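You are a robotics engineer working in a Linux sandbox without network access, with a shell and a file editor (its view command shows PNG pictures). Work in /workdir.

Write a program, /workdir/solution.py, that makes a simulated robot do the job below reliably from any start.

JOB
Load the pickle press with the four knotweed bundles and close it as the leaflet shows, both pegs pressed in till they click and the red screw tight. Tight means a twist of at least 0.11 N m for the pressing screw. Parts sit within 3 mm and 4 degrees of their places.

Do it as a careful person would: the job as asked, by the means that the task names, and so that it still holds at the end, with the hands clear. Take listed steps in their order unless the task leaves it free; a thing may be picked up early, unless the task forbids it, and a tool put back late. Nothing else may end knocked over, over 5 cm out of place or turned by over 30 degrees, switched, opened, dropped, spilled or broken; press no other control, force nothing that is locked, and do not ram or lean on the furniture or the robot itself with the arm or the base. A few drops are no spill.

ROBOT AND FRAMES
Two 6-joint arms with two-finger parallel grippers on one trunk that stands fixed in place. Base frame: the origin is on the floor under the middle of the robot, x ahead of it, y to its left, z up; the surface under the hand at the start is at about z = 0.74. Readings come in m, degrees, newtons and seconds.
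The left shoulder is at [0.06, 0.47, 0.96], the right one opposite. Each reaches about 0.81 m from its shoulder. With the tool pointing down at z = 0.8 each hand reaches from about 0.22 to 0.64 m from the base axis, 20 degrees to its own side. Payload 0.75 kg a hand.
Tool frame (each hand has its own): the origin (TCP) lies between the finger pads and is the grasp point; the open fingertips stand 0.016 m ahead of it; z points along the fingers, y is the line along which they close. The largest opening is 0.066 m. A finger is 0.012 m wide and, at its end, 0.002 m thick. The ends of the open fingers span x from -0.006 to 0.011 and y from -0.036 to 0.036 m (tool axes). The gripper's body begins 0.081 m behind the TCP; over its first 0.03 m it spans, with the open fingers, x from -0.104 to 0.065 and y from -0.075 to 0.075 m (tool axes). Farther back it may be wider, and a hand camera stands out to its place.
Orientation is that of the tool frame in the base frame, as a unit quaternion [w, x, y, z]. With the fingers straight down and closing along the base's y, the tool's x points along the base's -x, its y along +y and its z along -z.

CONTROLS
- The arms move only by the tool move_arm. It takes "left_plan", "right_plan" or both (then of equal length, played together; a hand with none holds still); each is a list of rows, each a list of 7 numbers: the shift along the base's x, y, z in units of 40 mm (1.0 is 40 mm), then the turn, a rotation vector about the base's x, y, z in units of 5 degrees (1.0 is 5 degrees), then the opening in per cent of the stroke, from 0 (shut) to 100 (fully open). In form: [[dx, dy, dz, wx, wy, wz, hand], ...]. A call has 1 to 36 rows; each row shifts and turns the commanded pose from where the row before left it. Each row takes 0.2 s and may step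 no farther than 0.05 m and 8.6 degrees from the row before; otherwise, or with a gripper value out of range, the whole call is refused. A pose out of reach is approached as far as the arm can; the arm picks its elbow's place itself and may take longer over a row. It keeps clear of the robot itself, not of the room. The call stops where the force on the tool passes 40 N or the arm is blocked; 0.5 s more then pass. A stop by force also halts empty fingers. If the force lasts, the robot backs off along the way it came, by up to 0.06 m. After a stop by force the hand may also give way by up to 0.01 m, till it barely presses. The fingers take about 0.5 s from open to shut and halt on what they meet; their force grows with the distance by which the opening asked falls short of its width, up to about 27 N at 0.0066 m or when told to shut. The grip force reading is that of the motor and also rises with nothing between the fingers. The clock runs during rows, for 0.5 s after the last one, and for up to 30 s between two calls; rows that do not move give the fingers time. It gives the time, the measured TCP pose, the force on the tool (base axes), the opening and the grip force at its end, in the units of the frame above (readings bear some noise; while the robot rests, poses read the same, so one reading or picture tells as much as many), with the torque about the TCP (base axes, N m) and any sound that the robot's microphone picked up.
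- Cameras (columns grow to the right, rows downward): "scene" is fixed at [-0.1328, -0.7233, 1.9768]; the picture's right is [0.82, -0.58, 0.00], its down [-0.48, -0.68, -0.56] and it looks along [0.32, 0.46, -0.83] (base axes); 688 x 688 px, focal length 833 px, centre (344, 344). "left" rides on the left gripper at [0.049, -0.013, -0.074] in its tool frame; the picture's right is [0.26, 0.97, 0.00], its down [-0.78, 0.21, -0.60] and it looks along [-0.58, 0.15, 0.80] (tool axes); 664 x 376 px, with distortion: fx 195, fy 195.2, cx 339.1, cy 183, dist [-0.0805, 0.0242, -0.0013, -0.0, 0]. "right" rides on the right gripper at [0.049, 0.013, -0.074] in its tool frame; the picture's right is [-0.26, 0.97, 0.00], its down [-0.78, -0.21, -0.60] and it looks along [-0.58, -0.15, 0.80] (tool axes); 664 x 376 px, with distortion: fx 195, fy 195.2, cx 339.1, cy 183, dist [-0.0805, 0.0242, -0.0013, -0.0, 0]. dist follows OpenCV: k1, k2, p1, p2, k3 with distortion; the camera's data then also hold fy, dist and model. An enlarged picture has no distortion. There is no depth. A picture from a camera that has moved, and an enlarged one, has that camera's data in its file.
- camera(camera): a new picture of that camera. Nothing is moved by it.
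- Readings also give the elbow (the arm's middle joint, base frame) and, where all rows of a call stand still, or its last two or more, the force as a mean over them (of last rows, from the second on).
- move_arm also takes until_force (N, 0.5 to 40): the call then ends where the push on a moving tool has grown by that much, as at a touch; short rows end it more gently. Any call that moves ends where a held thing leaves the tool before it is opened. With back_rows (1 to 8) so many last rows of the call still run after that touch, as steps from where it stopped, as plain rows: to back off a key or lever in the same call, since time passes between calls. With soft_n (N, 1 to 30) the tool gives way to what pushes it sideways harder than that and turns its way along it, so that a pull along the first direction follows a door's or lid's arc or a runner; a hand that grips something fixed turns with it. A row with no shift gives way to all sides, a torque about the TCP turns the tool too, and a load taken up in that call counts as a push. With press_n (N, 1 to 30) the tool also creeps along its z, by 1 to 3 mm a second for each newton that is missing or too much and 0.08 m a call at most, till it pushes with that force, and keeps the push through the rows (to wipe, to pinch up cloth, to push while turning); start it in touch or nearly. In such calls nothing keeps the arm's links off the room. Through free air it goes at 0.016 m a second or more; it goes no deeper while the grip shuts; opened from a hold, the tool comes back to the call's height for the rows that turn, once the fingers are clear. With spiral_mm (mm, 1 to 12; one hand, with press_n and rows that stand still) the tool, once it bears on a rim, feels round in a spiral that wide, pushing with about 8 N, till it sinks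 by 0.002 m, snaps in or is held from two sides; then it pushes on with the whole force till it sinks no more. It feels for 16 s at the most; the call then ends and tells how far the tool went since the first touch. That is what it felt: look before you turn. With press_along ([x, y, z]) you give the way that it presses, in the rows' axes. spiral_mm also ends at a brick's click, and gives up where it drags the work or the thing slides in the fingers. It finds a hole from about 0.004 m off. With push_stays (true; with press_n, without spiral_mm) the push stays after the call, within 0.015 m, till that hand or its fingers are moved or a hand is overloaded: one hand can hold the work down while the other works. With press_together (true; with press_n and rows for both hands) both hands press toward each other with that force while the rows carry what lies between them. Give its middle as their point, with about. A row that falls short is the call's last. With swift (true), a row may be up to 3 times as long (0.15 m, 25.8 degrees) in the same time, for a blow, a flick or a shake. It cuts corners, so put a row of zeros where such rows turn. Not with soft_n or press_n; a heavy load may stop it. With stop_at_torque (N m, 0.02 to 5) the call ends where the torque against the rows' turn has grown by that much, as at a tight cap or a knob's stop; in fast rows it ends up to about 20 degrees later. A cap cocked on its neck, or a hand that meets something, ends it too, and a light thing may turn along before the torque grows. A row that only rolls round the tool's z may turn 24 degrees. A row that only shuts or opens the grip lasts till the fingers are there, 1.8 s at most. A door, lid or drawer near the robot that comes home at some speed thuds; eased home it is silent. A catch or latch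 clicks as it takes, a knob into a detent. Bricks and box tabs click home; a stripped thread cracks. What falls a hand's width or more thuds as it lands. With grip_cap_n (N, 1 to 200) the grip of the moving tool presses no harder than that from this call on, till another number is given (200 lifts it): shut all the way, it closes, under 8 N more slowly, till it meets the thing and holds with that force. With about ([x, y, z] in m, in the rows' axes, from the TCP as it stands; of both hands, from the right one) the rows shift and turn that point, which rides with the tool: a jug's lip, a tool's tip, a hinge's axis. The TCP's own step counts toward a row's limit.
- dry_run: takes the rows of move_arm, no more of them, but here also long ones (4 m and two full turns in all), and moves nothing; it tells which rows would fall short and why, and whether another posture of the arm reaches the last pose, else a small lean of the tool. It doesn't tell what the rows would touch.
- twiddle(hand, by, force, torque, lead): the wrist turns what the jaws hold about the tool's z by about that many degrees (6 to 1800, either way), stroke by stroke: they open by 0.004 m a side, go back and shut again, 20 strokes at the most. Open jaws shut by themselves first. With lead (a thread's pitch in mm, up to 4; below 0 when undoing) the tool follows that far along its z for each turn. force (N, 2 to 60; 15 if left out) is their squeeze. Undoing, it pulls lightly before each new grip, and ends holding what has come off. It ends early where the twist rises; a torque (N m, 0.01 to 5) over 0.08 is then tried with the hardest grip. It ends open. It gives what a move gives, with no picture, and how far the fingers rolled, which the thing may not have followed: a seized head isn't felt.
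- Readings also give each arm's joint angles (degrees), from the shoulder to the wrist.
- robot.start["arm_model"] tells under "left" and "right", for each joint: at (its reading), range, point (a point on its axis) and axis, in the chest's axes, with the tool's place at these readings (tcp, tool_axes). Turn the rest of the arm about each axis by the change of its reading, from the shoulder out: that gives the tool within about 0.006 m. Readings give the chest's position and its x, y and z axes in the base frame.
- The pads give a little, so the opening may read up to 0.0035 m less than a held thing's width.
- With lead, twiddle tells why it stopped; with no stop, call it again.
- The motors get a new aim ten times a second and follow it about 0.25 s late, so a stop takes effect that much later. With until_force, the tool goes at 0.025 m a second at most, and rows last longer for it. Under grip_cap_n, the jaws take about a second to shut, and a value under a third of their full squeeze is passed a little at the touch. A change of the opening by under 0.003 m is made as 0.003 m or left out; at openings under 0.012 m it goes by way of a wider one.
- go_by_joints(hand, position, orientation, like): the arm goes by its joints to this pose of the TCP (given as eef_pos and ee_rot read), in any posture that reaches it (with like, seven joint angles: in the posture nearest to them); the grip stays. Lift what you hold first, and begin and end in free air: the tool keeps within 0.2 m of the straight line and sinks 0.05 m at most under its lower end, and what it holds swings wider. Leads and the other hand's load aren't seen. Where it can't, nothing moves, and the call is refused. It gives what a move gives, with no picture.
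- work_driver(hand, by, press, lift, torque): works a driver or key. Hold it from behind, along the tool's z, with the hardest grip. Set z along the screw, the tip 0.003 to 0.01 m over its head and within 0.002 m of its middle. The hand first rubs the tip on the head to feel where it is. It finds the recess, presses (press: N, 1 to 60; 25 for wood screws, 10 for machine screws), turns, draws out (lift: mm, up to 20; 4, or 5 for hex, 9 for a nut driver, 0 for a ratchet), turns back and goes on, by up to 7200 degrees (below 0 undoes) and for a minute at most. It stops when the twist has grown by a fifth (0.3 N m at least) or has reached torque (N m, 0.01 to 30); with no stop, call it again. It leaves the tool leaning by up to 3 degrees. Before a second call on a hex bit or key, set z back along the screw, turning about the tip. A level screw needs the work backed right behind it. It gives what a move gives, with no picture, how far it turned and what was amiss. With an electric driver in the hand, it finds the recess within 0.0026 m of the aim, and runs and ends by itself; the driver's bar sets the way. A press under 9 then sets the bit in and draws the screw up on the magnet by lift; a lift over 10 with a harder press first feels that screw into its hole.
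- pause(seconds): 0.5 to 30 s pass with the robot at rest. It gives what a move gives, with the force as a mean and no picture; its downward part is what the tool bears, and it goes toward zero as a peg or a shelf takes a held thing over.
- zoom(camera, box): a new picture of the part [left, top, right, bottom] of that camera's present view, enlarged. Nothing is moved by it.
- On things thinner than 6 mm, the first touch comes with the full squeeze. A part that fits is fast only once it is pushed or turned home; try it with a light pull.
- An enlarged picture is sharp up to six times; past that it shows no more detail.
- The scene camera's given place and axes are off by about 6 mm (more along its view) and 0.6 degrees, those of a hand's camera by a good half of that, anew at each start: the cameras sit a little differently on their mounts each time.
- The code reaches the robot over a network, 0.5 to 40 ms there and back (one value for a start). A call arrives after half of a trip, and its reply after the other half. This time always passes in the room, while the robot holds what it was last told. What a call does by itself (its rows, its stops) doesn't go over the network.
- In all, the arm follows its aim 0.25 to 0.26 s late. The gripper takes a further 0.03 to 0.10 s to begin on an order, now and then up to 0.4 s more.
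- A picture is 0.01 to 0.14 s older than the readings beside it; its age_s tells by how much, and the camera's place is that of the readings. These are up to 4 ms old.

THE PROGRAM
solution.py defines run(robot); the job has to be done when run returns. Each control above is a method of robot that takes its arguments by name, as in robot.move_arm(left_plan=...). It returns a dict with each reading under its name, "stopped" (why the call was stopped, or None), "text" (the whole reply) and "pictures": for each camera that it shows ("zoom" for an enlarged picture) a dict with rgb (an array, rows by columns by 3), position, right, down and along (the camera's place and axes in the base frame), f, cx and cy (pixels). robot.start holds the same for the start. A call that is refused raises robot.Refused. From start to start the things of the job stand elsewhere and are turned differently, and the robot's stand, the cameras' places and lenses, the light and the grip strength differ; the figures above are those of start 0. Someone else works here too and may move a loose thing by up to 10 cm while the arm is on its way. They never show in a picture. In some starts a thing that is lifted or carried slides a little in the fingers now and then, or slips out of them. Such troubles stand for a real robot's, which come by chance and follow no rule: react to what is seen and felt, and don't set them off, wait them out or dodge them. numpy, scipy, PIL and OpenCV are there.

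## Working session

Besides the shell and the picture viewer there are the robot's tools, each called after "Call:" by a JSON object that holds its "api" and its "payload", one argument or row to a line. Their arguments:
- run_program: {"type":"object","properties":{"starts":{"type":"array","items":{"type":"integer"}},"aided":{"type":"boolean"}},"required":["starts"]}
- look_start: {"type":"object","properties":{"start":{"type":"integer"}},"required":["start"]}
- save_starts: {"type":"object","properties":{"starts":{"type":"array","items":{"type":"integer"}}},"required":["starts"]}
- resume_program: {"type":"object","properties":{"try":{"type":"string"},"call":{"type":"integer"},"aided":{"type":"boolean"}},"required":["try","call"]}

Start 0 reads:
clock: 0.0
left_eef_pos: [0.339, 0.0954, 0.9935]
left_ee_rot: [-0.005, 0.003, 1.0, 0.007]
left_ft_force: [-0.4, 0.1, -0.3]
left_moment: [-0.05, -0.02, 0.01]
left_width: 0.066
left_grasp_force: 0.0
left_joint angles: [53.3, 22.8, 0.0, 71.1, 0.0, 87.1, 53.0]
left_elbow: [0.162, 0.333, 1.2131]
right_eef_pos: [0.3212, -0.1464, 1.042]
right_ee_rot: [-0.004, -0.003, 1.0, -0.005]
right_ft_force: [-0.6, 0.3, -0.4]
right_moment: [-0.01, 0.0, 0.01]
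right_width: 0.066
right_grasp_force: 0.1
right_joint angles: [51.1, 11.6, 0.0, 78.5, 0.1, 90.7, 50.7]
right_elbow: [0.1339, -0.3778, 1.2421]
chest position: [-0.0001, -0.0002, 0.9602]
chest axes: [[1.0, 0.0, 0.0], [0.0, 1.0, 0.0], [0.0, 0.0, 1.0]]
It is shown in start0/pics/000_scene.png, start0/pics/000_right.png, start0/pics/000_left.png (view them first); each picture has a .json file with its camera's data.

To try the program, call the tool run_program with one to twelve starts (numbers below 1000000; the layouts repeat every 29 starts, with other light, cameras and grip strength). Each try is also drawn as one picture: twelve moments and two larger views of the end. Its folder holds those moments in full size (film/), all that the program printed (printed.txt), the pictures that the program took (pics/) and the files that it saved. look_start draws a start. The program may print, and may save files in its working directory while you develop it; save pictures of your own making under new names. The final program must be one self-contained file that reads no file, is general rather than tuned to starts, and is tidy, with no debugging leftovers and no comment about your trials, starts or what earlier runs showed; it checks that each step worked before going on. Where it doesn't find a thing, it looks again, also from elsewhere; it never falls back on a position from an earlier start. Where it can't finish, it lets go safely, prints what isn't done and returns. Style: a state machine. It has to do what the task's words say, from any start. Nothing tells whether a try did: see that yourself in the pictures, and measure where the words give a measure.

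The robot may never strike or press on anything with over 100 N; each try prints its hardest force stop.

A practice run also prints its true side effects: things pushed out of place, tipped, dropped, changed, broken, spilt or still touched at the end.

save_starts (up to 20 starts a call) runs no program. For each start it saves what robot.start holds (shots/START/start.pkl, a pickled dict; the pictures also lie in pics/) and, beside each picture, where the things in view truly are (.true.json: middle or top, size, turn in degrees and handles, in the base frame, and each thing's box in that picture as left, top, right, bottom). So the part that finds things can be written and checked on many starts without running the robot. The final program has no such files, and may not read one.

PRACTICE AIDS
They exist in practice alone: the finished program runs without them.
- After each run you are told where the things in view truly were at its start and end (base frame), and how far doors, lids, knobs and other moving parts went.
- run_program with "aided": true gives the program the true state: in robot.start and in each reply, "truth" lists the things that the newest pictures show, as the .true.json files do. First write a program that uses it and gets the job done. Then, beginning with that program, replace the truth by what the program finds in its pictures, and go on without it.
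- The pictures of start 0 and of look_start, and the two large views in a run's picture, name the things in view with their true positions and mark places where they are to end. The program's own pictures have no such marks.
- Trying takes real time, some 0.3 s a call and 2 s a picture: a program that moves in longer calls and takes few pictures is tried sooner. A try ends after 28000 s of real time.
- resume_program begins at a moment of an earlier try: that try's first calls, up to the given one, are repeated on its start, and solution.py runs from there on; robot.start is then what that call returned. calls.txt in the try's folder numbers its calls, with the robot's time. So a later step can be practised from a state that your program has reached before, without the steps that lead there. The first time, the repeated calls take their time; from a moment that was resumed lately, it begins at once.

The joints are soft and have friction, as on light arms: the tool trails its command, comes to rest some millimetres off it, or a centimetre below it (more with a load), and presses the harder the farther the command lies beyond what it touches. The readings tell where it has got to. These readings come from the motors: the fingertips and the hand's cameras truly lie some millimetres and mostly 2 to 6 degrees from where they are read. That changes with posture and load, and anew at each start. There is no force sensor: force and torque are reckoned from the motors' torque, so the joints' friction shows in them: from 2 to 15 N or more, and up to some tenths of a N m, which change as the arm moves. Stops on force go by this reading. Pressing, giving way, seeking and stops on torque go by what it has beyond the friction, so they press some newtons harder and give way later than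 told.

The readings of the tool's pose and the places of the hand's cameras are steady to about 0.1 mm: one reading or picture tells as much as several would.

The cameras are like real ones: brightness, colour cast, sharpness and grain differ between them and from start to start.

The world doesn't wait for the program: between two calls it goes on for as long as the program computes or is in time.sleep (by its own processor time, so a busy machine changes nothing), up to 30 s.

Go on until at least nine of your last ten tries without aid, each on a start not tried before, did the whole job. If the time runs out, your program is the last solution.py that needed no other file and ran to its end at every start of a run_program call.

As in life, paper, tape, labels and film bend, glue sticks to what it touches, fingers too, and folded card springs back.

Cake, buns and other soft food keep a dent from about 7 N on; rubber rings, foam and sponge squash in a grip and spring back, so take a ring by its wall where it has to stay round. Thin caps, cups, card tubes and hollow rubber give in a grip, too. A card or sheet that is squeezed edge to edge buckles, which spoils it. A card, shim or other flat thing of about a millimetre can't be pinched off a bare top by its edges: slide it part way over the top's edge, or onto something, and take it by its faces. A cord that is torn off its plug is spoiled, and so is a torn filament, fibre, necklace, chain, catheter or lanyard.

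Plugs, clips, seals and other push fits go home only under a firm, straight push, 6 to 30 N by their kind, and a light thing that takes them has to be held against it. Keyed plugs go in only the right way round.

```bash
cd /workdir; ls -laR . | head -50; cat start0/pics/*.json; nproc; free -g; python3 -c "import cv2, scipy, numpy; print(cv2.__version__, scipy.__version__, numpy.__version__)"
```

```text
.:
total 16
drwxr-xr-x  4 agent agent 4096 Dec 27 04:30 .
drwxr-xr-x 22 root  root  4096 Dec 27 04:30 ..
drwxr-xr-x  2 agent agent 4096 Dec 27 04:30 pics
drwxr-xr-x  3 agent agent 4096 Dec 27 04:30 start0

./pics:
total 8
drwxr-xr-x 2 agent agent 4096 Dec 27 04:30 .
drwxr-xr-x 4 agent agent 4096 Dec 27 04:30 ..

./start0:
total 12
drwxr-xr-x 3 agent agent 4096 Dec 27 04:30 .
drwxr-xr-x 4 agent agent 4096 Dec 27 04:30 ..
drwxr-xr-x 2 agent agent 4096 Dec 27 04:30 pics

./start0/pics:
total 1460
drwxr-xr-x 2 agent agent   4096 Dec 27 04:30 .
drwxr-xr-x 3 agent agent   4096 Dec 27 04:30 ..
-rw-r--r-- 1 agent agent    272 Jan  1  1970 000_left.json
-rw-r--r-- 1 agent agent 336596 Jan  1  1970 000_left.png
-rw-r--r-- 1 agent agent    277 Jan  1  1970 000_right.json
-rw-r--r-- 1 agent agent 369871 Jan  1  1970 000_right.png
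-rw-r--r-- 1 agent agent    199 Jan  1  1970 000_scene.json
-rw-r--r-- 1 agent agent 759897 Jan  1  1970 000_scene.png
{"position": [0.2914, 0.0815, 1.0677], "right": [-0.2522, 0.9676, 0.0149], "down": [0.7819, 0.1947, 0.5922], "along": [0.57, 0.161, -0.8056], "f": 195.0, "cx": 339.1, "cy": 183.0, "fy": 195.2, "dist": [-0.0805, 0.0242, -0.0013, -0.0, 0], "model": "radial", "age_s": 0.032}{"position": [0.2733, -0.1325, 1.1163], "right": [0.2498, 0.9682, -0.0125], "down": [0.7818, -0.194, 0.5926], "along": [0.5715, -0.1578, -0.8054], "f": 195.0, "cx": 339.1, "cy": 183.0, "fy": 195.2, "dist": [-0.0805, 0.0242, -0.0013, -0.0, 0], "model": "radial", "age_s": 0.018}{"position": [-0.1328, -0.7233, 1.9768], "right": [0.8165, -0.5774, 0.0], "down": [-0.4783, -0.6764, -0.5601], "along": [0.3234, 0.4573, -0.8284], "f": 832.6, "cx": 344.0, "cy": 344.0, "age_s": 0.09}2
               total        used        free      shared  buff/cache   available
Mem:               3           0           3           0           0           3
Swap:              0           0           0
4.12.0 1.16.1 2.3.5
```

View /workdir/start0/pics/000_scene.png

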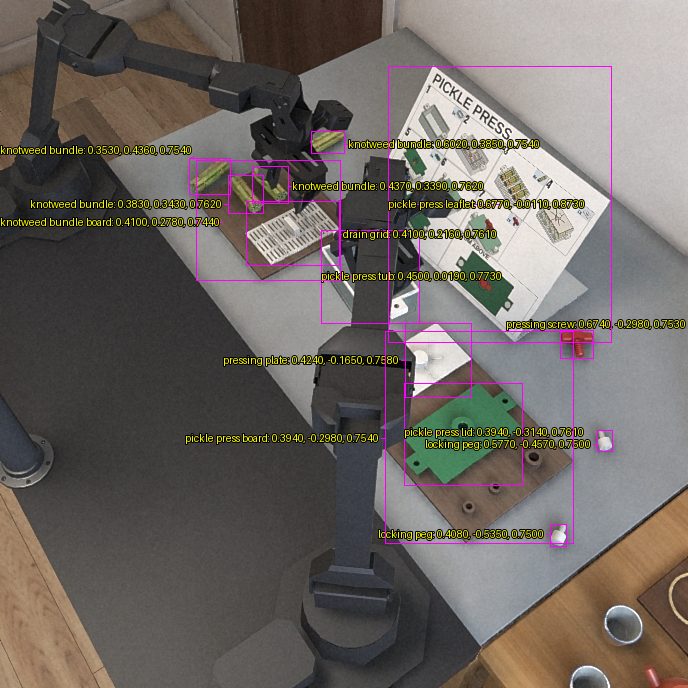

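View /workdir/start0/pics/000_right.png

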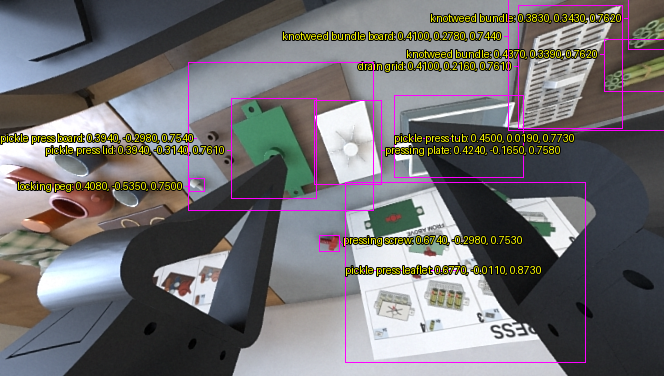

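View /workdir/start0/pics/000_left.png

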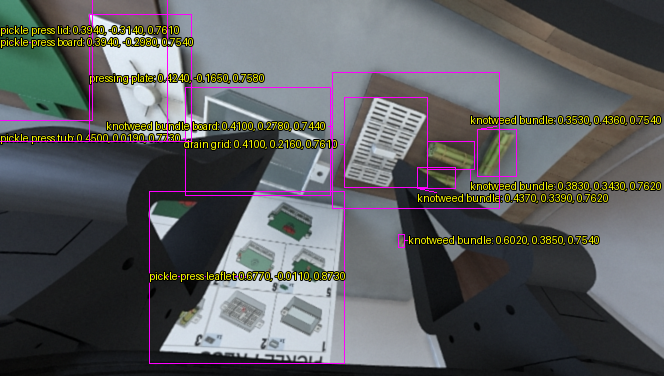

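Call:
{"api": "save_starts", "payload": {
  "starts": [0,1,2,3,4,5,6,7,8,9,10,11,12,13,14,15,16,17,18,19]
}}

```text
shots/0: start.pkl, pics/000_scene.true.json, pics/000_right.true.json, pics/000_left.true.json
shots/1: start.pkl, pics/000_scene.true.json, pics/000_right.true.json, pics/000_left.true.json
shots/2: start.pkl, pics/000_scene.true.json, pics/000_right.true.json, pics/000_left.true.json
shots/3: start.pkl, pics/000_scene.true.json, pics/000_right.true.json, pics/000_left.true.json
shots/4: start.pkl, pics/000_scene.true.json, pics/000_right.true.json, pics/000_left.true.json
shots/5: start.pkl, pics/000_scene.true.json, pics/000_right.true.json, pics/000_left.true.json
shots/6: start.pkl, pics/000_scene.true.json, pics/000_right.true.json, pics/000_left.true.json
shots/7: start.pkl, pics/000_scene.true.json, pics/000_right.true.json, pics/000_left.true.json
shots/8: start.pkl, pics/000_scene.true.json, pics/000_right.true.json, pics/000_left.true.json
shots/9: start.pkl, pics/000_scene.true.json, pics/000_right.true.json, pics/000_left.true.json
shots/10: start.pkl, pics/000_scene.true.json, pics/000_right.true.json, pics/000_left.true.json
shots/11: start.pkl, pics/000_scene.true.json, pics/000_right.true.json, pics/000_left.true.json
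shots/12: start.pkl, pics/000_scene.true.json, pics/000_right.true.json, pics/000_left.true.json
shots/13: start.pkl, pics/000_scene.true.json, pics/000_right.true.json, pics/000_left.true.json
shots/14: start.pkl, pics/000_scene.true.json, pics/000_right.true.json, pics/000_left.true.json
shots/15: start.pkl, pics/000_scene.true.json, pics/000_right.true.json, pics/000_left.true.json
shots/16: start.pkl, pics/000_scene.true.json, pics/000_right.true.json, pics/000_left.true.json
shots/17: start.pkl, pics/000_scene.true.json, pics/000_right.true.json, pics/000_left.true.json
shots/18: start.pkl, pics/000_scene.true.json, pics/000_right.true.json, pics/000_left.true.json
shots/19: start.pkl, pics/000_scene.true.json, pics/000_right.true.json, pics/000_left.true.json
```

```bash
cd /workdir; ls shots shots/0 shots/0/pics; cat shots/0/pics/*scene*.true.json; python3 -c "
import pickle
d=pickle.load(open('shots/0/start.pkl','rb'))
for k,v in d.items():
    if k!='pictures': print(k,v)
print({k:(list(v.keys())) for k,v in d['pictures'].items()})
"
```

```text
shots:
0
1
10
11
12
13
14
15
16
17
18
19
2
3
4
5
6
7
8
9

shots/0:
pics
start.pkl

shots/0/pics:
000_left.json
000_left.png
000_left.true.json
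000_right.json
000_right.png
000_right.true.json
000_scene.json
000_scene.png
000_scene.true.json
{"time_s": 0.0, "things": [{"name": "pickle press tub", "centre": [0.45, 0.019, 0.773], "size": [0.216, 0.108, 0.066], "yaw": -97.0, "tilt": 0, "foot_top_z": [0.74, 0.806], "box": [321, 230, 419, 323]}, {"name": "drain grid", "centre": [0.41, 0.216, 0.761], "size": [0.156, 0.096, 0.026], "yaw": 0.0, "tilt": 0, "foot_top_z": [0.748, 0.774], "box": [246, 201, 339, 265]}, {"name": "knotweed bundle", "centre": [0.353, 0.436, 0.754], "size": [0.03, 0.088, 0.027], "yaw": 104.0, "tilt": 0, "foot_top_z": [0.74, 0.767], "box": [189, 158, 230, 194]}, {"name": "knotweed bundle", "centre": [0.383, 0.343, 0.762], "size": [0.03, 0.088, 0.027], "yaw": -2.0, "tilt": 0, "foot_top_z": [0.748, 0.775], "box": [228, 175, 263, 213]}, {"name": "knotweed bundle", "centre": [0.437, 0.339, 0.762], "size": [0.03, 0.088, 0.027], "yaw": 1.0, "tilt": 0, "foot_top_z": [0.748, 0.775], "box": [252, 166, 288, 203]}, {"name": "knotweed bundle", "centre": [0.602, 0.385, 0.754], "size": [0.03, 0.088, 0.027], "yaw": -86.0, "tilt": 0, "foot_top_z": [0.74, 0.767], "box": [311, 131, 344, 153]}, {"name": "pressing plate", "centre": [0.424, -0.165, 0.758], "size": [0.156, 0.096, 0.021], "yaw": 1.0, "tilt": 0, "foot_top_z": [0.748, 0.769], "box": [405, 323, 471, 397]}, {"name": "pickle press lid", "centre": [0.394, -0.314, 0.761], "size": [0.216, 0.108, 0.027], "yaw": 1.0, "tilt": 0, "foot_top_z": [0.748, 0.775], "box": [404, 383, 522, 485]}, {"name": "locking peg", "centre": [0.408, -0.535, 0.75], "size": [0.02, 0.02, 0.031], "yaw": -67.0, "tilt": 90, "foot_top_z": [0.738, 0.762], "box": [550, 524, 566, 546]}, {"name": "locking peg", "centre": [0.577, -0.457, 0.75], "size": [0.02, 0.02, 0.031], "yaw": 62.0, "tilt": 90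, "foot_top_z": [0.74, 0.76], "box": [597, 430, 612, 451]}, {"name": "pressing screw", "centre": [0.674, -0.298, 0.753], "size": [0.056, 0.026, 0.049], "yaw": 145.0, "tilt": 90, "foot_top_z": [0.74, 0.766], "box": [560, 330, 593, 358]}, {"name": "knotweed bundle board", "centre": [0.41, 0.278, 0.744], "size": [0.25, 0.22, 0.008], "yaw": -90.0, "tilt": 0, "foot_top_z": [0.74, 0.748], "box": [196, 160, 340, 280]}, {"name": "pickle press board", "centre": [0.394, -0.298, 0.754], "size": [0.32, 0.23, 0.028], "yaw": -89.0, "tilt": 0, "foot_top_z": [0.74, 0.768], "box": [385, 331, 573, 543]}, {"name": "pickle press leaflet", "centre": [0.677, -0.011, 0.873], "size": [0.42, 0.193, 0.265], "yaw": -87.0, "tilt": 0, "foot_top_z": [0.74, 1.005], "box": [388, 66, 611, 342]}]}stopped None
text clock: 0.0
left_eef_pos: [0.339, 0.0954, 0.9935]
left_ee_rot: [-0.005, 0.003, 1.0, 0.007]
left_ft_force: [-0.4, 0.1, -0.3]
left_moment: [-0.05, -0.02, 0.01]
left_width: 0.066
left_grasp_force: 0.0
left_joint angles: [53.3, 22.8, 0.0, 71.1, 0.0, 87.1, 53.0]
left_elbow: [0.162, 0.333, 1.2131]
right_eef_pos: [0.3212, -0.1464, 1.042]
right_ee_rot: [-0.004, -0.003, 1.0, -0.005]
right_ft_force: [-0.6, 0.3, -0.4]
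right_moment: [-0.01, 0.0, 0.01]
right_width: 0.066
right_grasp_force: 0.1
right_joint angles: [51.1, 11.6, 0.0, 78.5, 0.1, 90.7, 50.7]
right_elbow: [0.1339, -0.3778, 1.2421]
chest position: [-0.0001, -0.0002, 0.9602]
chest axes: [[1.0, 0.0, 0.0], [0.0, 1.0, 0.0], [0.0, 0.0, 1.0]]
clock 0.0
left_eef_pos [0.339, 0.0954, 0.9935]
left_ee_rot [-0.005, 0.003, 1.0, 0.007]
left_ft_force [-0.4, 0.1, -0.3]
left_moment [-0.05, -0.02, 0.01]
left_width 0.066
left_grasp_force 0.0
left_joint angles [53.3, 22.8, 0.0, 71.1, 0.0, 87.1, 53.0]
left_elbow [0.162, 0.333, 1.2131]
right_eef_pos [0.3212, -0.1464, 1.042]
right_ee_rot [-0.004, -0.003, 1.0, -0.005]
right_ft_force [-0.6, 0.3, -0.4]
right_moment [-0.01, 0.0, 0.01]
right_width 0.066
right_grasp_force 0.1
right_joint angles [51.1, 11.6, 0.0, 78.5, 0.1, 90.7, 50.7]
right_elbow [0.1339, -0.3778, 1.2421]
chest position [-0.0001, -0.0002, 0.9602]
chest axes [[1.0, 0.0, 0.0], [0.0, 1.0, 0.0], [0.0, 0.0, 1.0]]
arm_model {'left': {'at': [53.31, 22.8, 0.0, 71.09, 0.02, 87.11, 52.99], 'range': [[-175.0, 175.0], [-104.0, 70.0], [0.0, 0.0], [2.0, 178.0], [-175.0, 175.0], [-105.0, 126.0], [-175.0, 175.0]], 'point': [[0.06, 0.47, -0.0481], [0.06, 0.47, 0.0], [0.06, 0.47, 0.0], [0.1623, 0.3328, 0.2535], [0.2815, 0.1728, 0.2399], [0.3411, 0.0928, 0.2331], [0.34, 0.0942, 0.1284]], 'axis': [[0.0, 0.0, -1.0], [0.8018, 0.5975, 0.0], [0.0, 0.0, 0.0], [0.8018, 0.5975, 0.0], [-0.5962, 0.8, 0.0678], [0.8018, 0.5976, -0.0004], [0.0108, -0.0138, 0.9998]], 'slides': [False, False, False, False, False, False, False], 'tcp': [0.339, 0.0955, 0.0334], 'tool_axes': [[-0.9999, 0.0047, 0.01], [0.0048, 0.9999, 0.0137], [-0.01, 0.0138, -0.9999]]}, 'right': {'at': [51.09, 11.59, 0.0, 78.47, 0.06, 90.74, 50.73], 'range': [[-175.0, 175.0], [-104.0, 70.0], [0.0, 0.0], [2.0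, 178.0], [-175.0, 175.0], [-105.0, 126.0], [-175.0, 175.0]], 'point': [[0.06, -0.47, -0.048], [0.06, -0.47, 0.0], [0.06, -0.47, 0.0], [0.1345, -0.3777, 0.2819], [0.2601, -0.2221, 0.2817], [0.3229, -0.1443, 0.2816], [0.3219, -0.1454, 0.1769]], 'axis': [[0.0, 0.0, 1.0], [-0.7781, 0.6282, 0.0], [0.0, 0.0, 0.0], [-0.7781, 0.6282, 0.0], [0.6282, 0.7781, -0.001], [-0.7781, 0.6282, 0.0011], [-0.0096, -0.0101, -0.9999]], 'slides': [False, False, False, False, False, False, False], 'tcp': [0.3211, -0.1463, 0.0819], 'tool_axes': [[-0.9999, -0.0054, 0.0089], [-0.0055, 0.9999, -0.0101], [-0.0088, -0.0101, -0.9999]]}}
{'scene': ['position', 'right', 'down', 'along', 'f', 'cx', 'cy', 'age_s', 'rgb'], 'right': ['position', 'right', 'down', 'along', 'f', 'cx', 'cy', 'fy', 'dist', 'model', 'age_s', 'rgb'], 'left': ['position', 'right', 'down', 'along', 'f', 'cx', 'cy', 'fy', 'dist', 'model', 'age_s', 'rgb']}
```

Call:
{"api": "save_starts", "payload": {
  "starts": [20,21,22,23,24,25,26,27,28,29,30,31,32,33,34,35,36,37,38,39]
}}

```text
shots/20: start.pkl, pics/000_scene.true.json, pics/000_right.true.json, pics/000_left.true.json
shots/21: start.pkl, pics/000_scene.true.json, pics/000_right.true.json, pics/000_left.true.json
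shots/22: start.pkl, pics/000_scene.true.json, pics/000_right.true.json, pics/000_left.true.json
shots/23: start.pkl, pics/000_scene.true.json, pics/000_right.true.json, pics/000_left.true.json
shots/24: start.pkl, pics/000_scene.true.json, pics/000_right.true.json, pics/000_left.true.json
shots/25: start.pkl, pics/000_scene.true.json, pics/000_right.true.json, pics/000_left.true.json
shots/26: start.pkl, pics/000_scene.true.json, pics/000_right.true.json, pics/000_left.true.json
shots/27: start.pkl, pics/000_scene.true.json, pics/000_right.true.json, pics/000_left.true.json
shots/28: start.pkl, pics/000_scene.true.json, pics/000_right.true.json, pics/000_left.true.json
shots/29: start.pkl, pics/000_scene.true.json, pics/000_right.true.json, pics/000_left.true.json
shots/30: start.pkl, pics/000_scene.true.json, pics/000_right.true.json, pics/000_left.true.json
shots/31: start.pkl, pics/000_scene.true.json, pics/000_right.true.json, pics/000_left.true.json
shots/32: start.pkl, pics/000_scene.true.json, pics/000_right.true.json, pics/000_left.true.json
shots/33: start.pkl, pics/000_scene.true.json, pics/000_right.true.json, pics/000_left.true.json
shots/34: start.pkl, pics/000_scene.true.json, pics/000_right.true.json, pics/000_left.true.json
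shots/35: start.pkl, pics/000_scene.true.json, pics/000_right.true.json, pics/000_left.true.json
shots/36: start.pkl, pics/000_scene.true.json, pics/000_right.true.json, pics/000_left.true.json
shots/37: start.pkl, pics/000_scene.true.json, pics/000_right.true.json, pics/000_left.true.json
shots/38: start.pkl, pics/000_scene.true.json, pics/000_right.true.json, pics/000_left.true.json
shots/39: start.pkl, pics/000_scene.true.json, pics/000_right.true.json, pics/000_left.true.json
```

```bash
cd /workdir; mkdir -p dev; cat > dev/mont.py <<'E'
import sys, cv2, numpy as np
def mont(files, cols, scale=1.0, out='dev/m.png', labels=None):
    ims=[]
    for i,f in enumerate(files):
        im=cv2.imread(f) if isinstance(f,str) else f.copy()
        if scale!=1: im=cv2.resize(im,None,fx=scale,fy=scale,interpolation=cv2.INTER_AREA if scale<1 else cv2.INTER_CUBIC)
        if labels: cv2.putText(im,str(labels[i]),(4,16),cv2.FONT_HERSHEY_SIMPLEX,0.55,(0,255,255),2)
        ims.append(im)
    h=max(i.shape[0] for i in ims); w=max(i.shape[1] for i in ims)
    rows=(len(ims)+cols-1)//cols
    M=np.zeros((rows*h,cols*w,3),np.uint8)
    for i,im in enumerate(ims):
        r,c=divmod(i,cols); M[r*h:r*h+im.shape[0],c*w:c*w+im.shape[1]]=im
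    cv2.imwrite(out,M)
if __name__=='__main__':
    import os
    fs=sys.argv[3:]
    mont(fs,int(sys.argv[1]),float(sys.argv[2]),labels=[os.path.basename(f)[:-4] for f in fs])
E
python3 -c "
import sys; sys.path.insert(0,'dev')
from mont import mont
mont([f'shots/{i}/pics/000_scene.png' for i in range(1,10)],3,0.8,labels=list(range(1,10)))
"
python3 - <<'E'
import json
for s in range(30):
    d=json.load(open(f'/workdir/shots/{s}/pics/000_scene.true.json'))
    print(s, '; '.join(f"{t['name'].split()[-1][:6]} {t['centre'][0]:.2f},{t['centre'][1]:.2f},{t['centre'][2]:.3f} {t['yaw']:.0f}"+(f" t{t['tilt']}" if t['tilt'] else '') for t in d['things']))
E
```

```text
0 tub 0.45,0.02,0.773 -97; grid 0.41,0.22,0.761 0; bundle 0.35,0.44,0.754 104; bundle 0.38,0.34,0.762 -2; bundle 0.44,0.34,0.762 1; bundle 0.60,0.39,0.754 -86; plate 0.42,-0.17,0.758 1; lid 0.39,-0.31,0.761 1; peg 0.41,-0.54,0.750 -67 t90; peg 0.58,-0.46,0.750 62 t90; screw 0.67,-0.30,0.753 145 t90; board 0.41,0.28,0.744 -90; board 0.39,-0.30,0.754 -89; leafle 0.68,-0.01,0.873 -87
1 tub 0.40,-0.03,0.773 -180; grid 0.38,0.15,0.760 117 t5; bundle 0.52,0.33,0.759 -79 t8; bundle 0.36,0.35,0.762 0; bundle 0.42,0.35,0.762 3; bundle 0.55,0.18,0.754 -165 t123; plate 0.41,-0.19,0.758 0; lid 0.41,-0.31,0.761 0; peg 0.62,-0.48,0.750 127 t90; peg 0.48,-0.52,0.750 159 t90; screw 0.45,-0.44,0.761 -88 t90; board 0.39,0.29,0.744 -88; leafle 0.68,0.01,0.873 -84; board 0.41,-0.29,0.754 -90
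2 tub 0.41,0.12,0.773 -167; grid 0.40,0.32,0.761 -3; bundle 0.27,0.50,0.754 -4 t123; bundle 0.38,0.45,0.762 -5; bundle 0.43,0.44,0.762 -2; bundle 0.50,0.47,0.762 -31; plate 0.37,-0.06,0.758 6; lid 0.38,-0.18,0.761 6; peg 0.33,-0.32,0.758 15 t90; peg 0.48,-0.43,0.750 -67 t90; screw 0.34,-0.39,0.753 48 t90; board 0.38,-0.17,0.754 -84; board 0.40,0.38,0.744 -93; leafle 0.68,0.16,0.873 -92
3 tub 0.46,0.11,0.773 6; grid 0.47,0.32,0.761 -94; bundle 0.33,0.24,0.754 157; bundle 0.43,0.49,0.762 -2; bundle 0.49,0.49,0.762 1; bundle 0.59,0.43,0.759 66 t8; plate 0.48,-0.03,0.758 2; lid 0.48,-0.15,0.761 2; peg 0.32,-0.26,0.750 142 t90; peg 0.49,-0.25,0.758 -48 t90; screw 0.60,-0.35,0.753 112 t90; board 0.48,-0.14,0.754 -88; board 0.46,0.43,0.744 -90; leafle 0.72,0.16,0.873 -92
4 tub 0.41,0.07,0.773 -143; grid 0.39,0.27,0.761 0; bundle 0.31,0.41,0.762 11; bundle 0.36,0.39,0.762 -2; bundle 0.42,0.39,0.762 1; bundle 0.51,0.44,0.761 131 t11; plate 0.37,-0.12,0.758 2; lid 0.39,-0.25,0.761 3; peg 0.35,-0.36,0.758 -87 t90; peg 0.54,-0.08,0.750 -104 t90; screw 0.34,-0.46,0.753 33 t90; board 0.39,-0.23,0.754 -87; board 0.39,0.33,0.744 -90; leafle 0.68,0.04,0.873 -89
5 tub 0.49,0.01,0.773 -4; grid 0.45,0.19,0.760 101 t5; bundle 0.40,0.39,0.762 5; bundle 0.45,0.40,0.762 1; bundle 0.50,0.40,0.762 4; bundle 0.60,0.42,0.760 -70 t8; plate 0.42,-0.13,0.758 177; lid 0.46,-0.25,0.761 -3; peg 0.56,-0.44,0.750 -51 t90; peg 0.31,-0.44,0.750 96 t90; screw 0.63,-0.38,0.753 113 t90; board 0.48,0.33,0.744 -87; board 0.46,-0.23,0.754 -93
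6 tub 0.49,0.07,0.773 -89; grid 0.46,0.27,0.761 0; bundle 0.36,0.47,0.759 -5 t7; bundle 0.43,0.39,0.762 -2; bundle 0.49,0.39,0.762 1; bundle 0.62,0.48,0.754 -38; plate 0.45,-0.13,0.758 -3; lid 0.44,-0.25,0.761 -3; peg 0.41,-0.47,0.750 27 t90; peg 0.48,-0.38,0.758 66 t90; screw 0.31,-0.37,0.757 53 t64; board 0.44,-0.23,0.754 -93; board 0.46,0.33,0.744 -90; leafle 0.73,0.06,0.873 -93
7 tub 0.45,0.05,0.773 -12; grid 0.46,0.27,0.761 0; bundle 0.38,0.39,0.762 2; bundle 0.43,0.39,0.762 -2; bundle 0.49,0.39,0.762 1; bundle 0.66,0.43,0.754 -68; plate 0.40,-0.11,0.758 -3; lid 0.44,-0.24,0.761 -2; peg 0.60,-0.40,0.750 -17 t90; peg 0.33,-0.34,0.758 -105 t90; screw 0.67,-0.32,0.753 172 t90; board 0.44,-0.22,0.754 -92; board 0.46,0.33,0.744 -90
8 tub 0.48,0.03,0.773 -10; grid 0.51,0.22,0.761 0; bundle 0.47,0.46,0.754 -86; bundle 0.48,0.34,0.762 -2; bundle 0.54,0.34,0.762 1; bundle 0.74,0.38,0.754 -158; plate 0.51,-0.15,0.758 -6; lid 0.50,-0.27,0.761 -6; peg 0.49,-0.47,0.750 -179 t90; peg 0.36,-0.47,0.750 -3 t90; screw 0.61,-0.52,0.753 135 t90; board 0.50,-0.25,0.754 -96; board 0.51,0.28,0.744 -90
9 tub 0.48,0.07,0.773 -179; grid 0.46,0.27,0.761 0; bundle 0.37,0.49,0.758 -29 t6; bundle 0.42,0.38,0.762 20; bundle 0.49,0.39,0.762 1; bundle 0.59,0.24,0.754 -2; plate 0.42,-0.10,0.758 -134; lid 0.45,-0.26,0.761 0; peg 0.30,-0.34,0.750 23 t90; peg 0.74,-0.23,0.750 72 t90; screw 0.49,-0.42,0.751 -125 t80; board 0.45,-0.24,0.754 -90; board 0.46,0.33,0.744 -90
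10 tub 0.46,-0.01,0.773 -175; grid 0.46,0.22,0.761 -2; bundle 0.38,0.34,0.762 0; bundle 0.44,0.34,0.762 -4; bundle 0.49,0.34,0.762 -1; bundle 0.61,0.32,0.754 -10; plate 0.41,-0.16,0.758 4; lid 0.42,-0.28,0.761 4; peg 0.34,-0.52,0.750 83 t90; peg 0.64,-0.27,0.750 -149 t90; screw 0.41,-0.45,0.753 82 t90; board 0.42,-0.27,0.754 -86; board 0.46,0.28,0.744 -92; leafle 0.72,0.01,0.873 -90
11 tub 0.51,0.17,0.773 -96; grid 0.48,0.37,0.761 0; bundle 0.40,0.49,0.762 2; bundle 0.45,0.49,0.762 -2; bundle 0.50,0.49,0.762 1; bundle 0.58,0.50,0.762 3; plate 0.48,-0.03,0.758 -4; lid 0.47,-0.15,0.761 -4; peg 0.30,-0.37,0.750 -114 t90; peg 0.37,-0.40,0.750 73 t90; screw 0.44,-0.31,0.753 96 t90; board 0.47,-0.13,0.754 -94; board 0.48,0.43,0.744 -90; leafle 0.73,0.19,0.873 -88
12 tub 0.42,0.10,0.773 -92; grid 0.47,0.29,0.761 172; bundle 0.30,0.48,0.762 13; bundle 0.37,0.44,0.762 -3; bundle 0.43,0.44,0.762 0; bundle 0.53,0.48,0.759 60 t8; plate 0.42,-0.08,0.758 -1; lid 0.41,-0.20,0.761 -1; peg 0.66,-0.27,0.750 -114 t90; peg 0.38,-0.34,0.758 57 t90; screw 0.50,-0.42,0.753 150 t90; board 0.41,-0.19,0.754 -91; board 0.40,0.38,0.744 -91; leafle 0.68,0.08,0.873 -91
13 tub 0.42,-0.05,0.773 2; grid 0.48,0.12,0.759 64 t4; bundle 0.61,0.41,0.754 88; bundle 0.38,0.34,0.762 -2; bundle 0.45,0.31,0.762 -148; bundle 0.56,0.28,0.754 -14; plate 0.39,-0.19,0.758 2; lid 0.40,-0.31,0.761 2; peg 0.55,-0.31,0.750 -61 t90; peg 0.29,-0.17,0.758 116 t90; screw 0.54,-0.42,0.753 -35 t90; board 0.41,0.28,0.744 -90; board 0.40,-0.29,0.754 -88; leafle 0.68,0.01,0.873 -90
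14 tub 0.36,0.09,0.773 -149; grid 0.36,0.27,0.761 0; bundle 0.45,0.53,0.754 43; bundle 0.33,0.39,0.762 -2; bundle 0.39,0.39,0.762 1; bundle 0.49,0.40,0.759 132 t8; plate 0.36,-0.14,0.758 0; lid 0.36,-0.26,0.761 0; peg 0.27,-0.04,0.750 -87 t90; peg 0.61,-0.33,0.750 -44 t90; screw 0.42,-0.44,0.753 28 t90; board 0.36,0.33,0.744 -90; board 0.36,-0.24,0.754 -90; leafle 0.63,0.06,0.873 -91
15 tub 0.39,-0.04,0.773 117; grid 0.41,0.17,0.761 0; bundle 0.33,0.29,0.762 2; bundle 0.38,0.29,0.762 -2; bundle 0.44,0.29,0.762 1; bundle 0.51,0.28,0.762 78; plate 0.41,-0.24,0.758 0; lid 0.41,-0.36,0.761 0; peg 0.55,-0.26,0.750 -2 t90; peg 0.56,-0.33,0.750 -71 t90; screw 0.34,-0.57,0.753 -7 t90; board 0.41,0.23,0.744 -90; board 0.41,-0.34,0.754 -90; leafle 0.68,-0.02,0.873 -91
16 tub 0.47,0.08,0.773 1; grid 0.50,0.26,0.761 8; bundle 0.37,0.39,0.762 4; bundle 0.42,0.39,0.762 0; bundle 0.48,0.38,0.762 -2; bundle 0.69,0.45,0.754 -168; plate 0.46,-0.14,0.758 0; lid 0.46,-0.26,0.761 0; peg 0.32,-0.03,0.750 -136 t90; peg 0.60,-0.42,0.750 174 t90; screw 0.36,-0.40,0.761 144 t90; board 0.45,0.33,0.744 -88; board 0.46,-0.24,0.754 -90
17 tub 0.51,0.12,0.773 34; grid 0.51,0.32,0.761 0; bundle 0.43,0.44,0.762 2; bundle 0.48,0.44,0.762 -2; bundle 0.54,0.44,0.762 1; bundle 0.65,0.35,0.754 -162 t57; plate 0.47,-0.08,0.758 3; lid 0.47,-0.20,0.761 3; peg 0.36,-0.28,0.751 133 t96; peg 0.46,-0.28,0.758 82 t90; screw 0.58,-0.41,0.753 14 t90; board 0.47,-0.18,0.754 -87; board 0.51,0.38,0.744 -90; leafle 0.78,0.11,0.873 -90
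18 tub 0.39,-0.03,0.773 13; grid 0.41,0.22,0.761 0; bundle 0.35,0.46,0.754 -124; bundle 0.38,0.34,0.762 -2; bundle 0.44,0.34,0.762 1; bundle 0.49,0.34,0.762 -3; plate 0.38,-0.20,0.758 -1; lid 0.38,-0.32,0.761 -1; peg 0.50,-0.15,0.758 -11 t90; peg 0.64,-0.46,0.750 124 t90; screw 0.34,-0.46,0.755 22 t95; board 0.41,0.28,0.744 -90; leafle 0.68,0.05,0.873 -92; board 0.38,-0.30,0.754 -91
19 tub 0.48,-0.00,0.773 176; grid 0.55,0.18,0.761 -98; bundle 0.43,0.23,0.762 169; bundle 0.47,0.34,0.762 0; bundle 0.53,0.34,0.762 3; bundle 0.40,0.10,0.754 102; plate 0.50,-0.17,0.758 0; lid 0.50,-0.29,0.761 0; peg 0.58,-0.39,0.758 -124 t90; peg 0.50,-0.41,0.758 118 t90; screw 0.43,-0.43,0.761 174 t90; board 0.50,-0.27,0.754 -90; board 0.50,0.28,0.744 -88
20 tub 0.43,0.07,0.773 -170; grid 0.37,0.25,0.760 100 t5; bundle 0.52,0.36,0.762 82; bundle 0.38,0.44,0.762 -2; bundle 0.44,0.44,0.762 1; bundle 0.33,0.56,0.754 86; plate 0.41,-0.08,0.758 -2; lid 0.41,-0.20,0.761 -2; peg 0.40,-0.29,0.758 -112 t90; peg 0.29,-0.27,0.752 -179 t98; screw 0.31,-0.43,0.753 44 t90; board 0.41,0.38,0.744 -90; leafle 0.68,0.11,0.873 -90; board 0.41,-0.18,0.754 -92
21 tub 0.48,0.04,0.773 144; grid 0.44,0.23,0.761 -16; bundle 0.36,0.47,0.760 21 t8; bundle 0.43,0.40,0.762 1; bundle 0.48,0.39,0.762 4; bundle 0.58,0.43,0.759 40 t10; plate 0.46,-0.14,0.758 0; lid 0.46,-0.26,0.761 0; peg 0.57,-0.35,0.758 142 t90; peg 0.61,-0.23,0.750 90 t90; screw 0.43,-0.47,0.753 175 t90; board 0.46,-0.24,0.754 -90; board 0.46,0.33,0.744 -87; leafle 0.73,0.05,0.873 -90
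22 tub 0.46,0.03,0.773 17; grid 0.46,0.27,0.761 0; bundle 0.59,0.30,0.754 -9; bundle 0.43,0.39,0.762 -2; bundle 0.49,0.37,0.762 164; bundle 0.51,0.51,0.754 35; plate 0.44,-0.14,0.758 0; lid 0.44,-0.26,0.761 0; peg 0.61,-0.46,0.750 121 t90; peg 0.30,-0.43,0.750 -75 t90; screw 0.66,-0.35,0.753 -123 t90; board 0.44,-0.24,0.754 -90; board 0.46,0.33,0.744 -90
23 tub 0.43,0.08,0.773 32; grid 0.46,0.27,0.761 0; bundle 0.38,0.44,0.762 -175; bundle 0.43,0.39,0.762 -2; bundle 0.49,0.39,0.762 1; bundle 0.61,0.33,0.758 -127 t6; plate 0.44,-0.11,0.758 4; lid 0.45,-0.23,0.761 4; peg 0.61,-0.18,0.750 48 t90; peg 0.62,-0.37,0.750 114 t90; screw 0.41,-0.36,0.761 10 t90; board 0.44,-0.22,0.754 -86; board 0.46,0.33,0.744 -90
24 tub 0.51,0.06,0.773 98; grid 0.46,0.27,0.761 0; bundle 0.38,0.42,0.762 -4; bundle 0.43,0.39,0.762 -2; bundle 0.49,0.39,0.762 1; bundle 0.34,0.10,0.754 108; plate 0.45,-0.15,0.758 -1; lid 0.45,-0.27,0.761 -1; peg 0.48,-0.43,0.750 -65 t90; peg 0.62,-0.36,0.750 118 t90; screw 0.53,-0.44,0.753 -163 t90; board 0.45,-0.25,0.754 -91; board 0.46,0.33,0.744 -90
25 tub 0.40,0.11,0.773 -58; grid 0.41,0.32,0.761 0; bundle 0.45,0.58,0.754 -84; bundle 0.37,0.41,0.762 97; bundle 0.45,0.43,0.762 5; bundle 0.56,0.48,0.758 -124 t6; plate 0.35,-0.08,0.758 -1; lid 0.39,-0.20,0.761 0; peg 0.30,-0.39,0.750 168 t90; screw 0.66,-0.28,0.753 82 t90; board 0.39,-0.19,0.754 -90; board 0.41,0.38,0.744 -90; leafle 0.68,0.09,0.873 -93
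26 tub 0.40,0.10,0.773 1; grid 0.39,0.26,0.761 -37; bundle 0.34,0.44,0.762 2; bundle 0.39,0.44,0.762 -2; bundle 0.45,0.44,0.762 1; bundle 0.55,0.51,0.754 37 t57; plate 0.39,-0.09,0.758 -1; lid 0.39,-0.21,0.761 -1; peg 0.56,-0.25,0.750 54 t90; peg 0.61,-0.15,0.750 168 t90; screw 0.42,-0.43,0.753 -166 t90; board 0.39,-0.19,0.754 -91; board 0.42,0.38,0.744 -90; leafle 0.68,0.10,0.873 -95
27 tub 0.42,0.11,0.773 -95; grid 0.48,0.29,0.761 178; bundle 0.32,0.51,0.760 -168 t9; bundle 0.38,0.44,0.762 -2; bundle 0.44,0.44,0.762 1; bundle 0.64,0.52,0.754 68; plate 0.37,-0.08,0.758 2; lid 0.38,-0.20,0.761 2; peg 0.49,-0.42,0.750 -23 t90; peg 0.67,-0.15,0.750 -125 t90; screw 0.33,-0.42,0.753 119 t90; board 0.38,-0.18,0.754 -88; board 0.41,0.38,0.744 -90; leafle 0.68,0.15,0.873 -90
28 tub 0.47,0.08,0.773 177; grid 0.47,0.27,0.761 0; bundle 0.39,0.39,0.762 2; bundle 0.45,0.39,0.762 -2; bundle 0.50,0.39,0.762 1; bundle 0.60,0.37,0.760 -73 t8; plate 0.52,-0.46,0.755 41 t3; lid 0.46,-0.26,0.761 0; peg 0.56,-0.01,0.750 -78 t90; peg 0.62,-0.31,0.750 -31 t90; screw 0.32,-0.46,0.753 51 t90; board 0.46,-0.24,0.754 -90; board 0.47,0.33,0.744 -90
29 tub 0.45,0.02,0.773 -97; grid 0.41,0.22,0.761 0; bundle 0.35,0.44,0.754 104; bundle 0.38,0.34,0.762 -2; bundle 0.44,0.34,0.762 1; bundle 0.60,0.39,0.754 -86; plate 0.42,-0.17,0.758 1; lid 0.40,-0.31,0.761 1; peg 0.41,-0.53,0.750 -67 t90; peg 0.58,-0.46,0.750 62 t90; screw 0.67,-0.30,0.753 145 t90; board 0.39,-0.30,0.754 -89; board 0.41,0.28,0.744 -90; leafle 0.68,-0.01,0.873 -87
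```

View /workdir/dev/m.png

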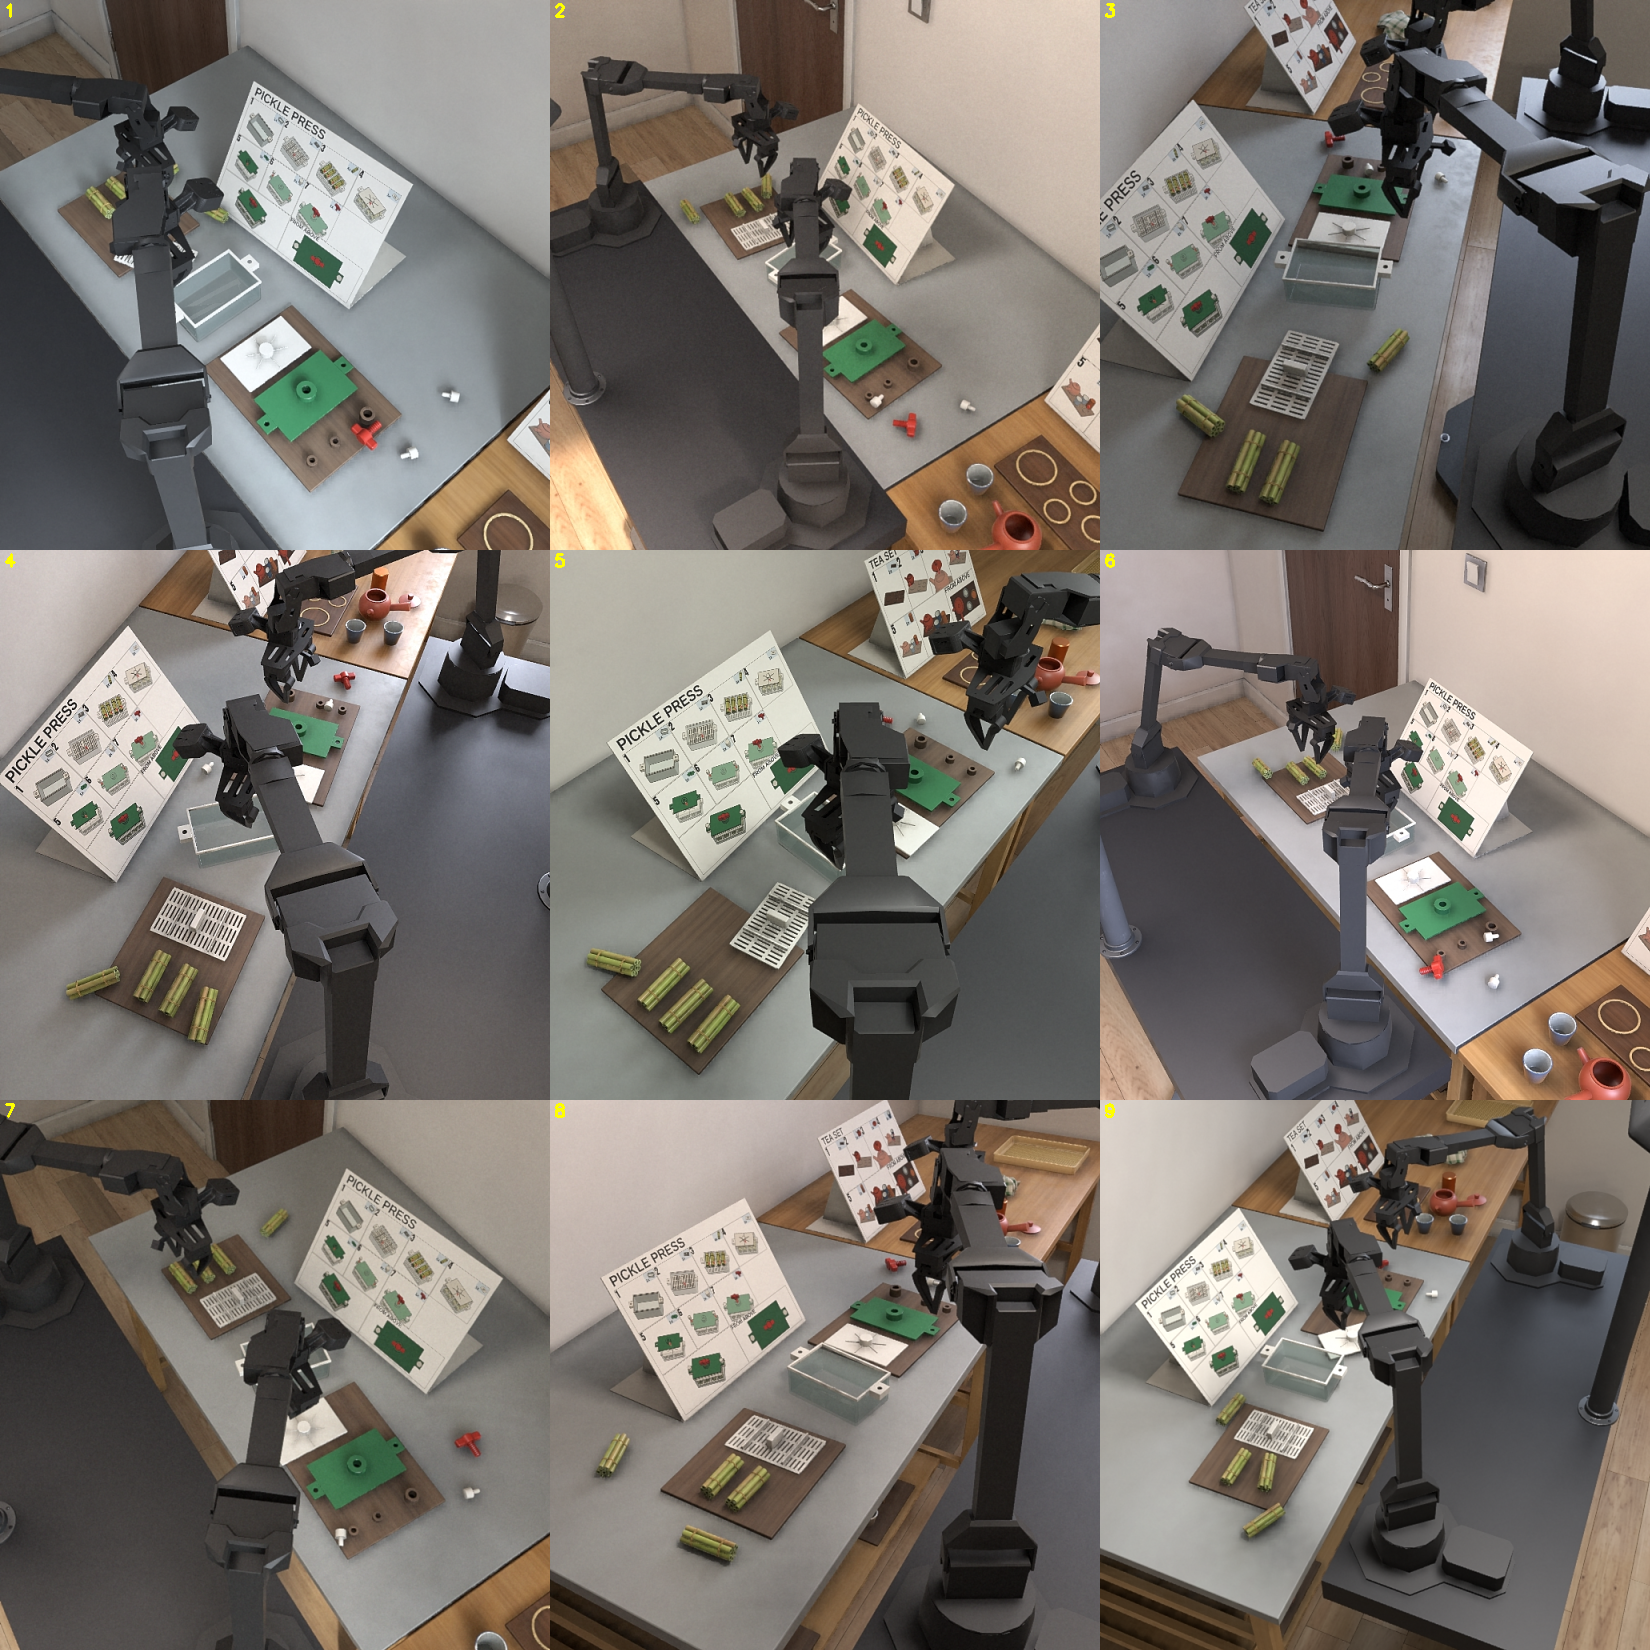

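```bash
cd /workdir; cat > solution.py <<'E'
import numpy as np
def run(robot):
    for b in ([0,120,340,420],[20,180,140,300],[100,140,220,260],[140,130,260,250],[40,260,160,380],[100,230,220,350],[170,210,290,330],[280,290,440,430],[380,190,520,330],[200,370,350,500]):
        r=robot.zoom(camera='scene',box=b)
        p=r['pictures']['zoom']
        print({k:(v if k!='rgb' else v.shape) for k,v in p.items()})
    print(r['text'])
E
```

```text
(no output)
```

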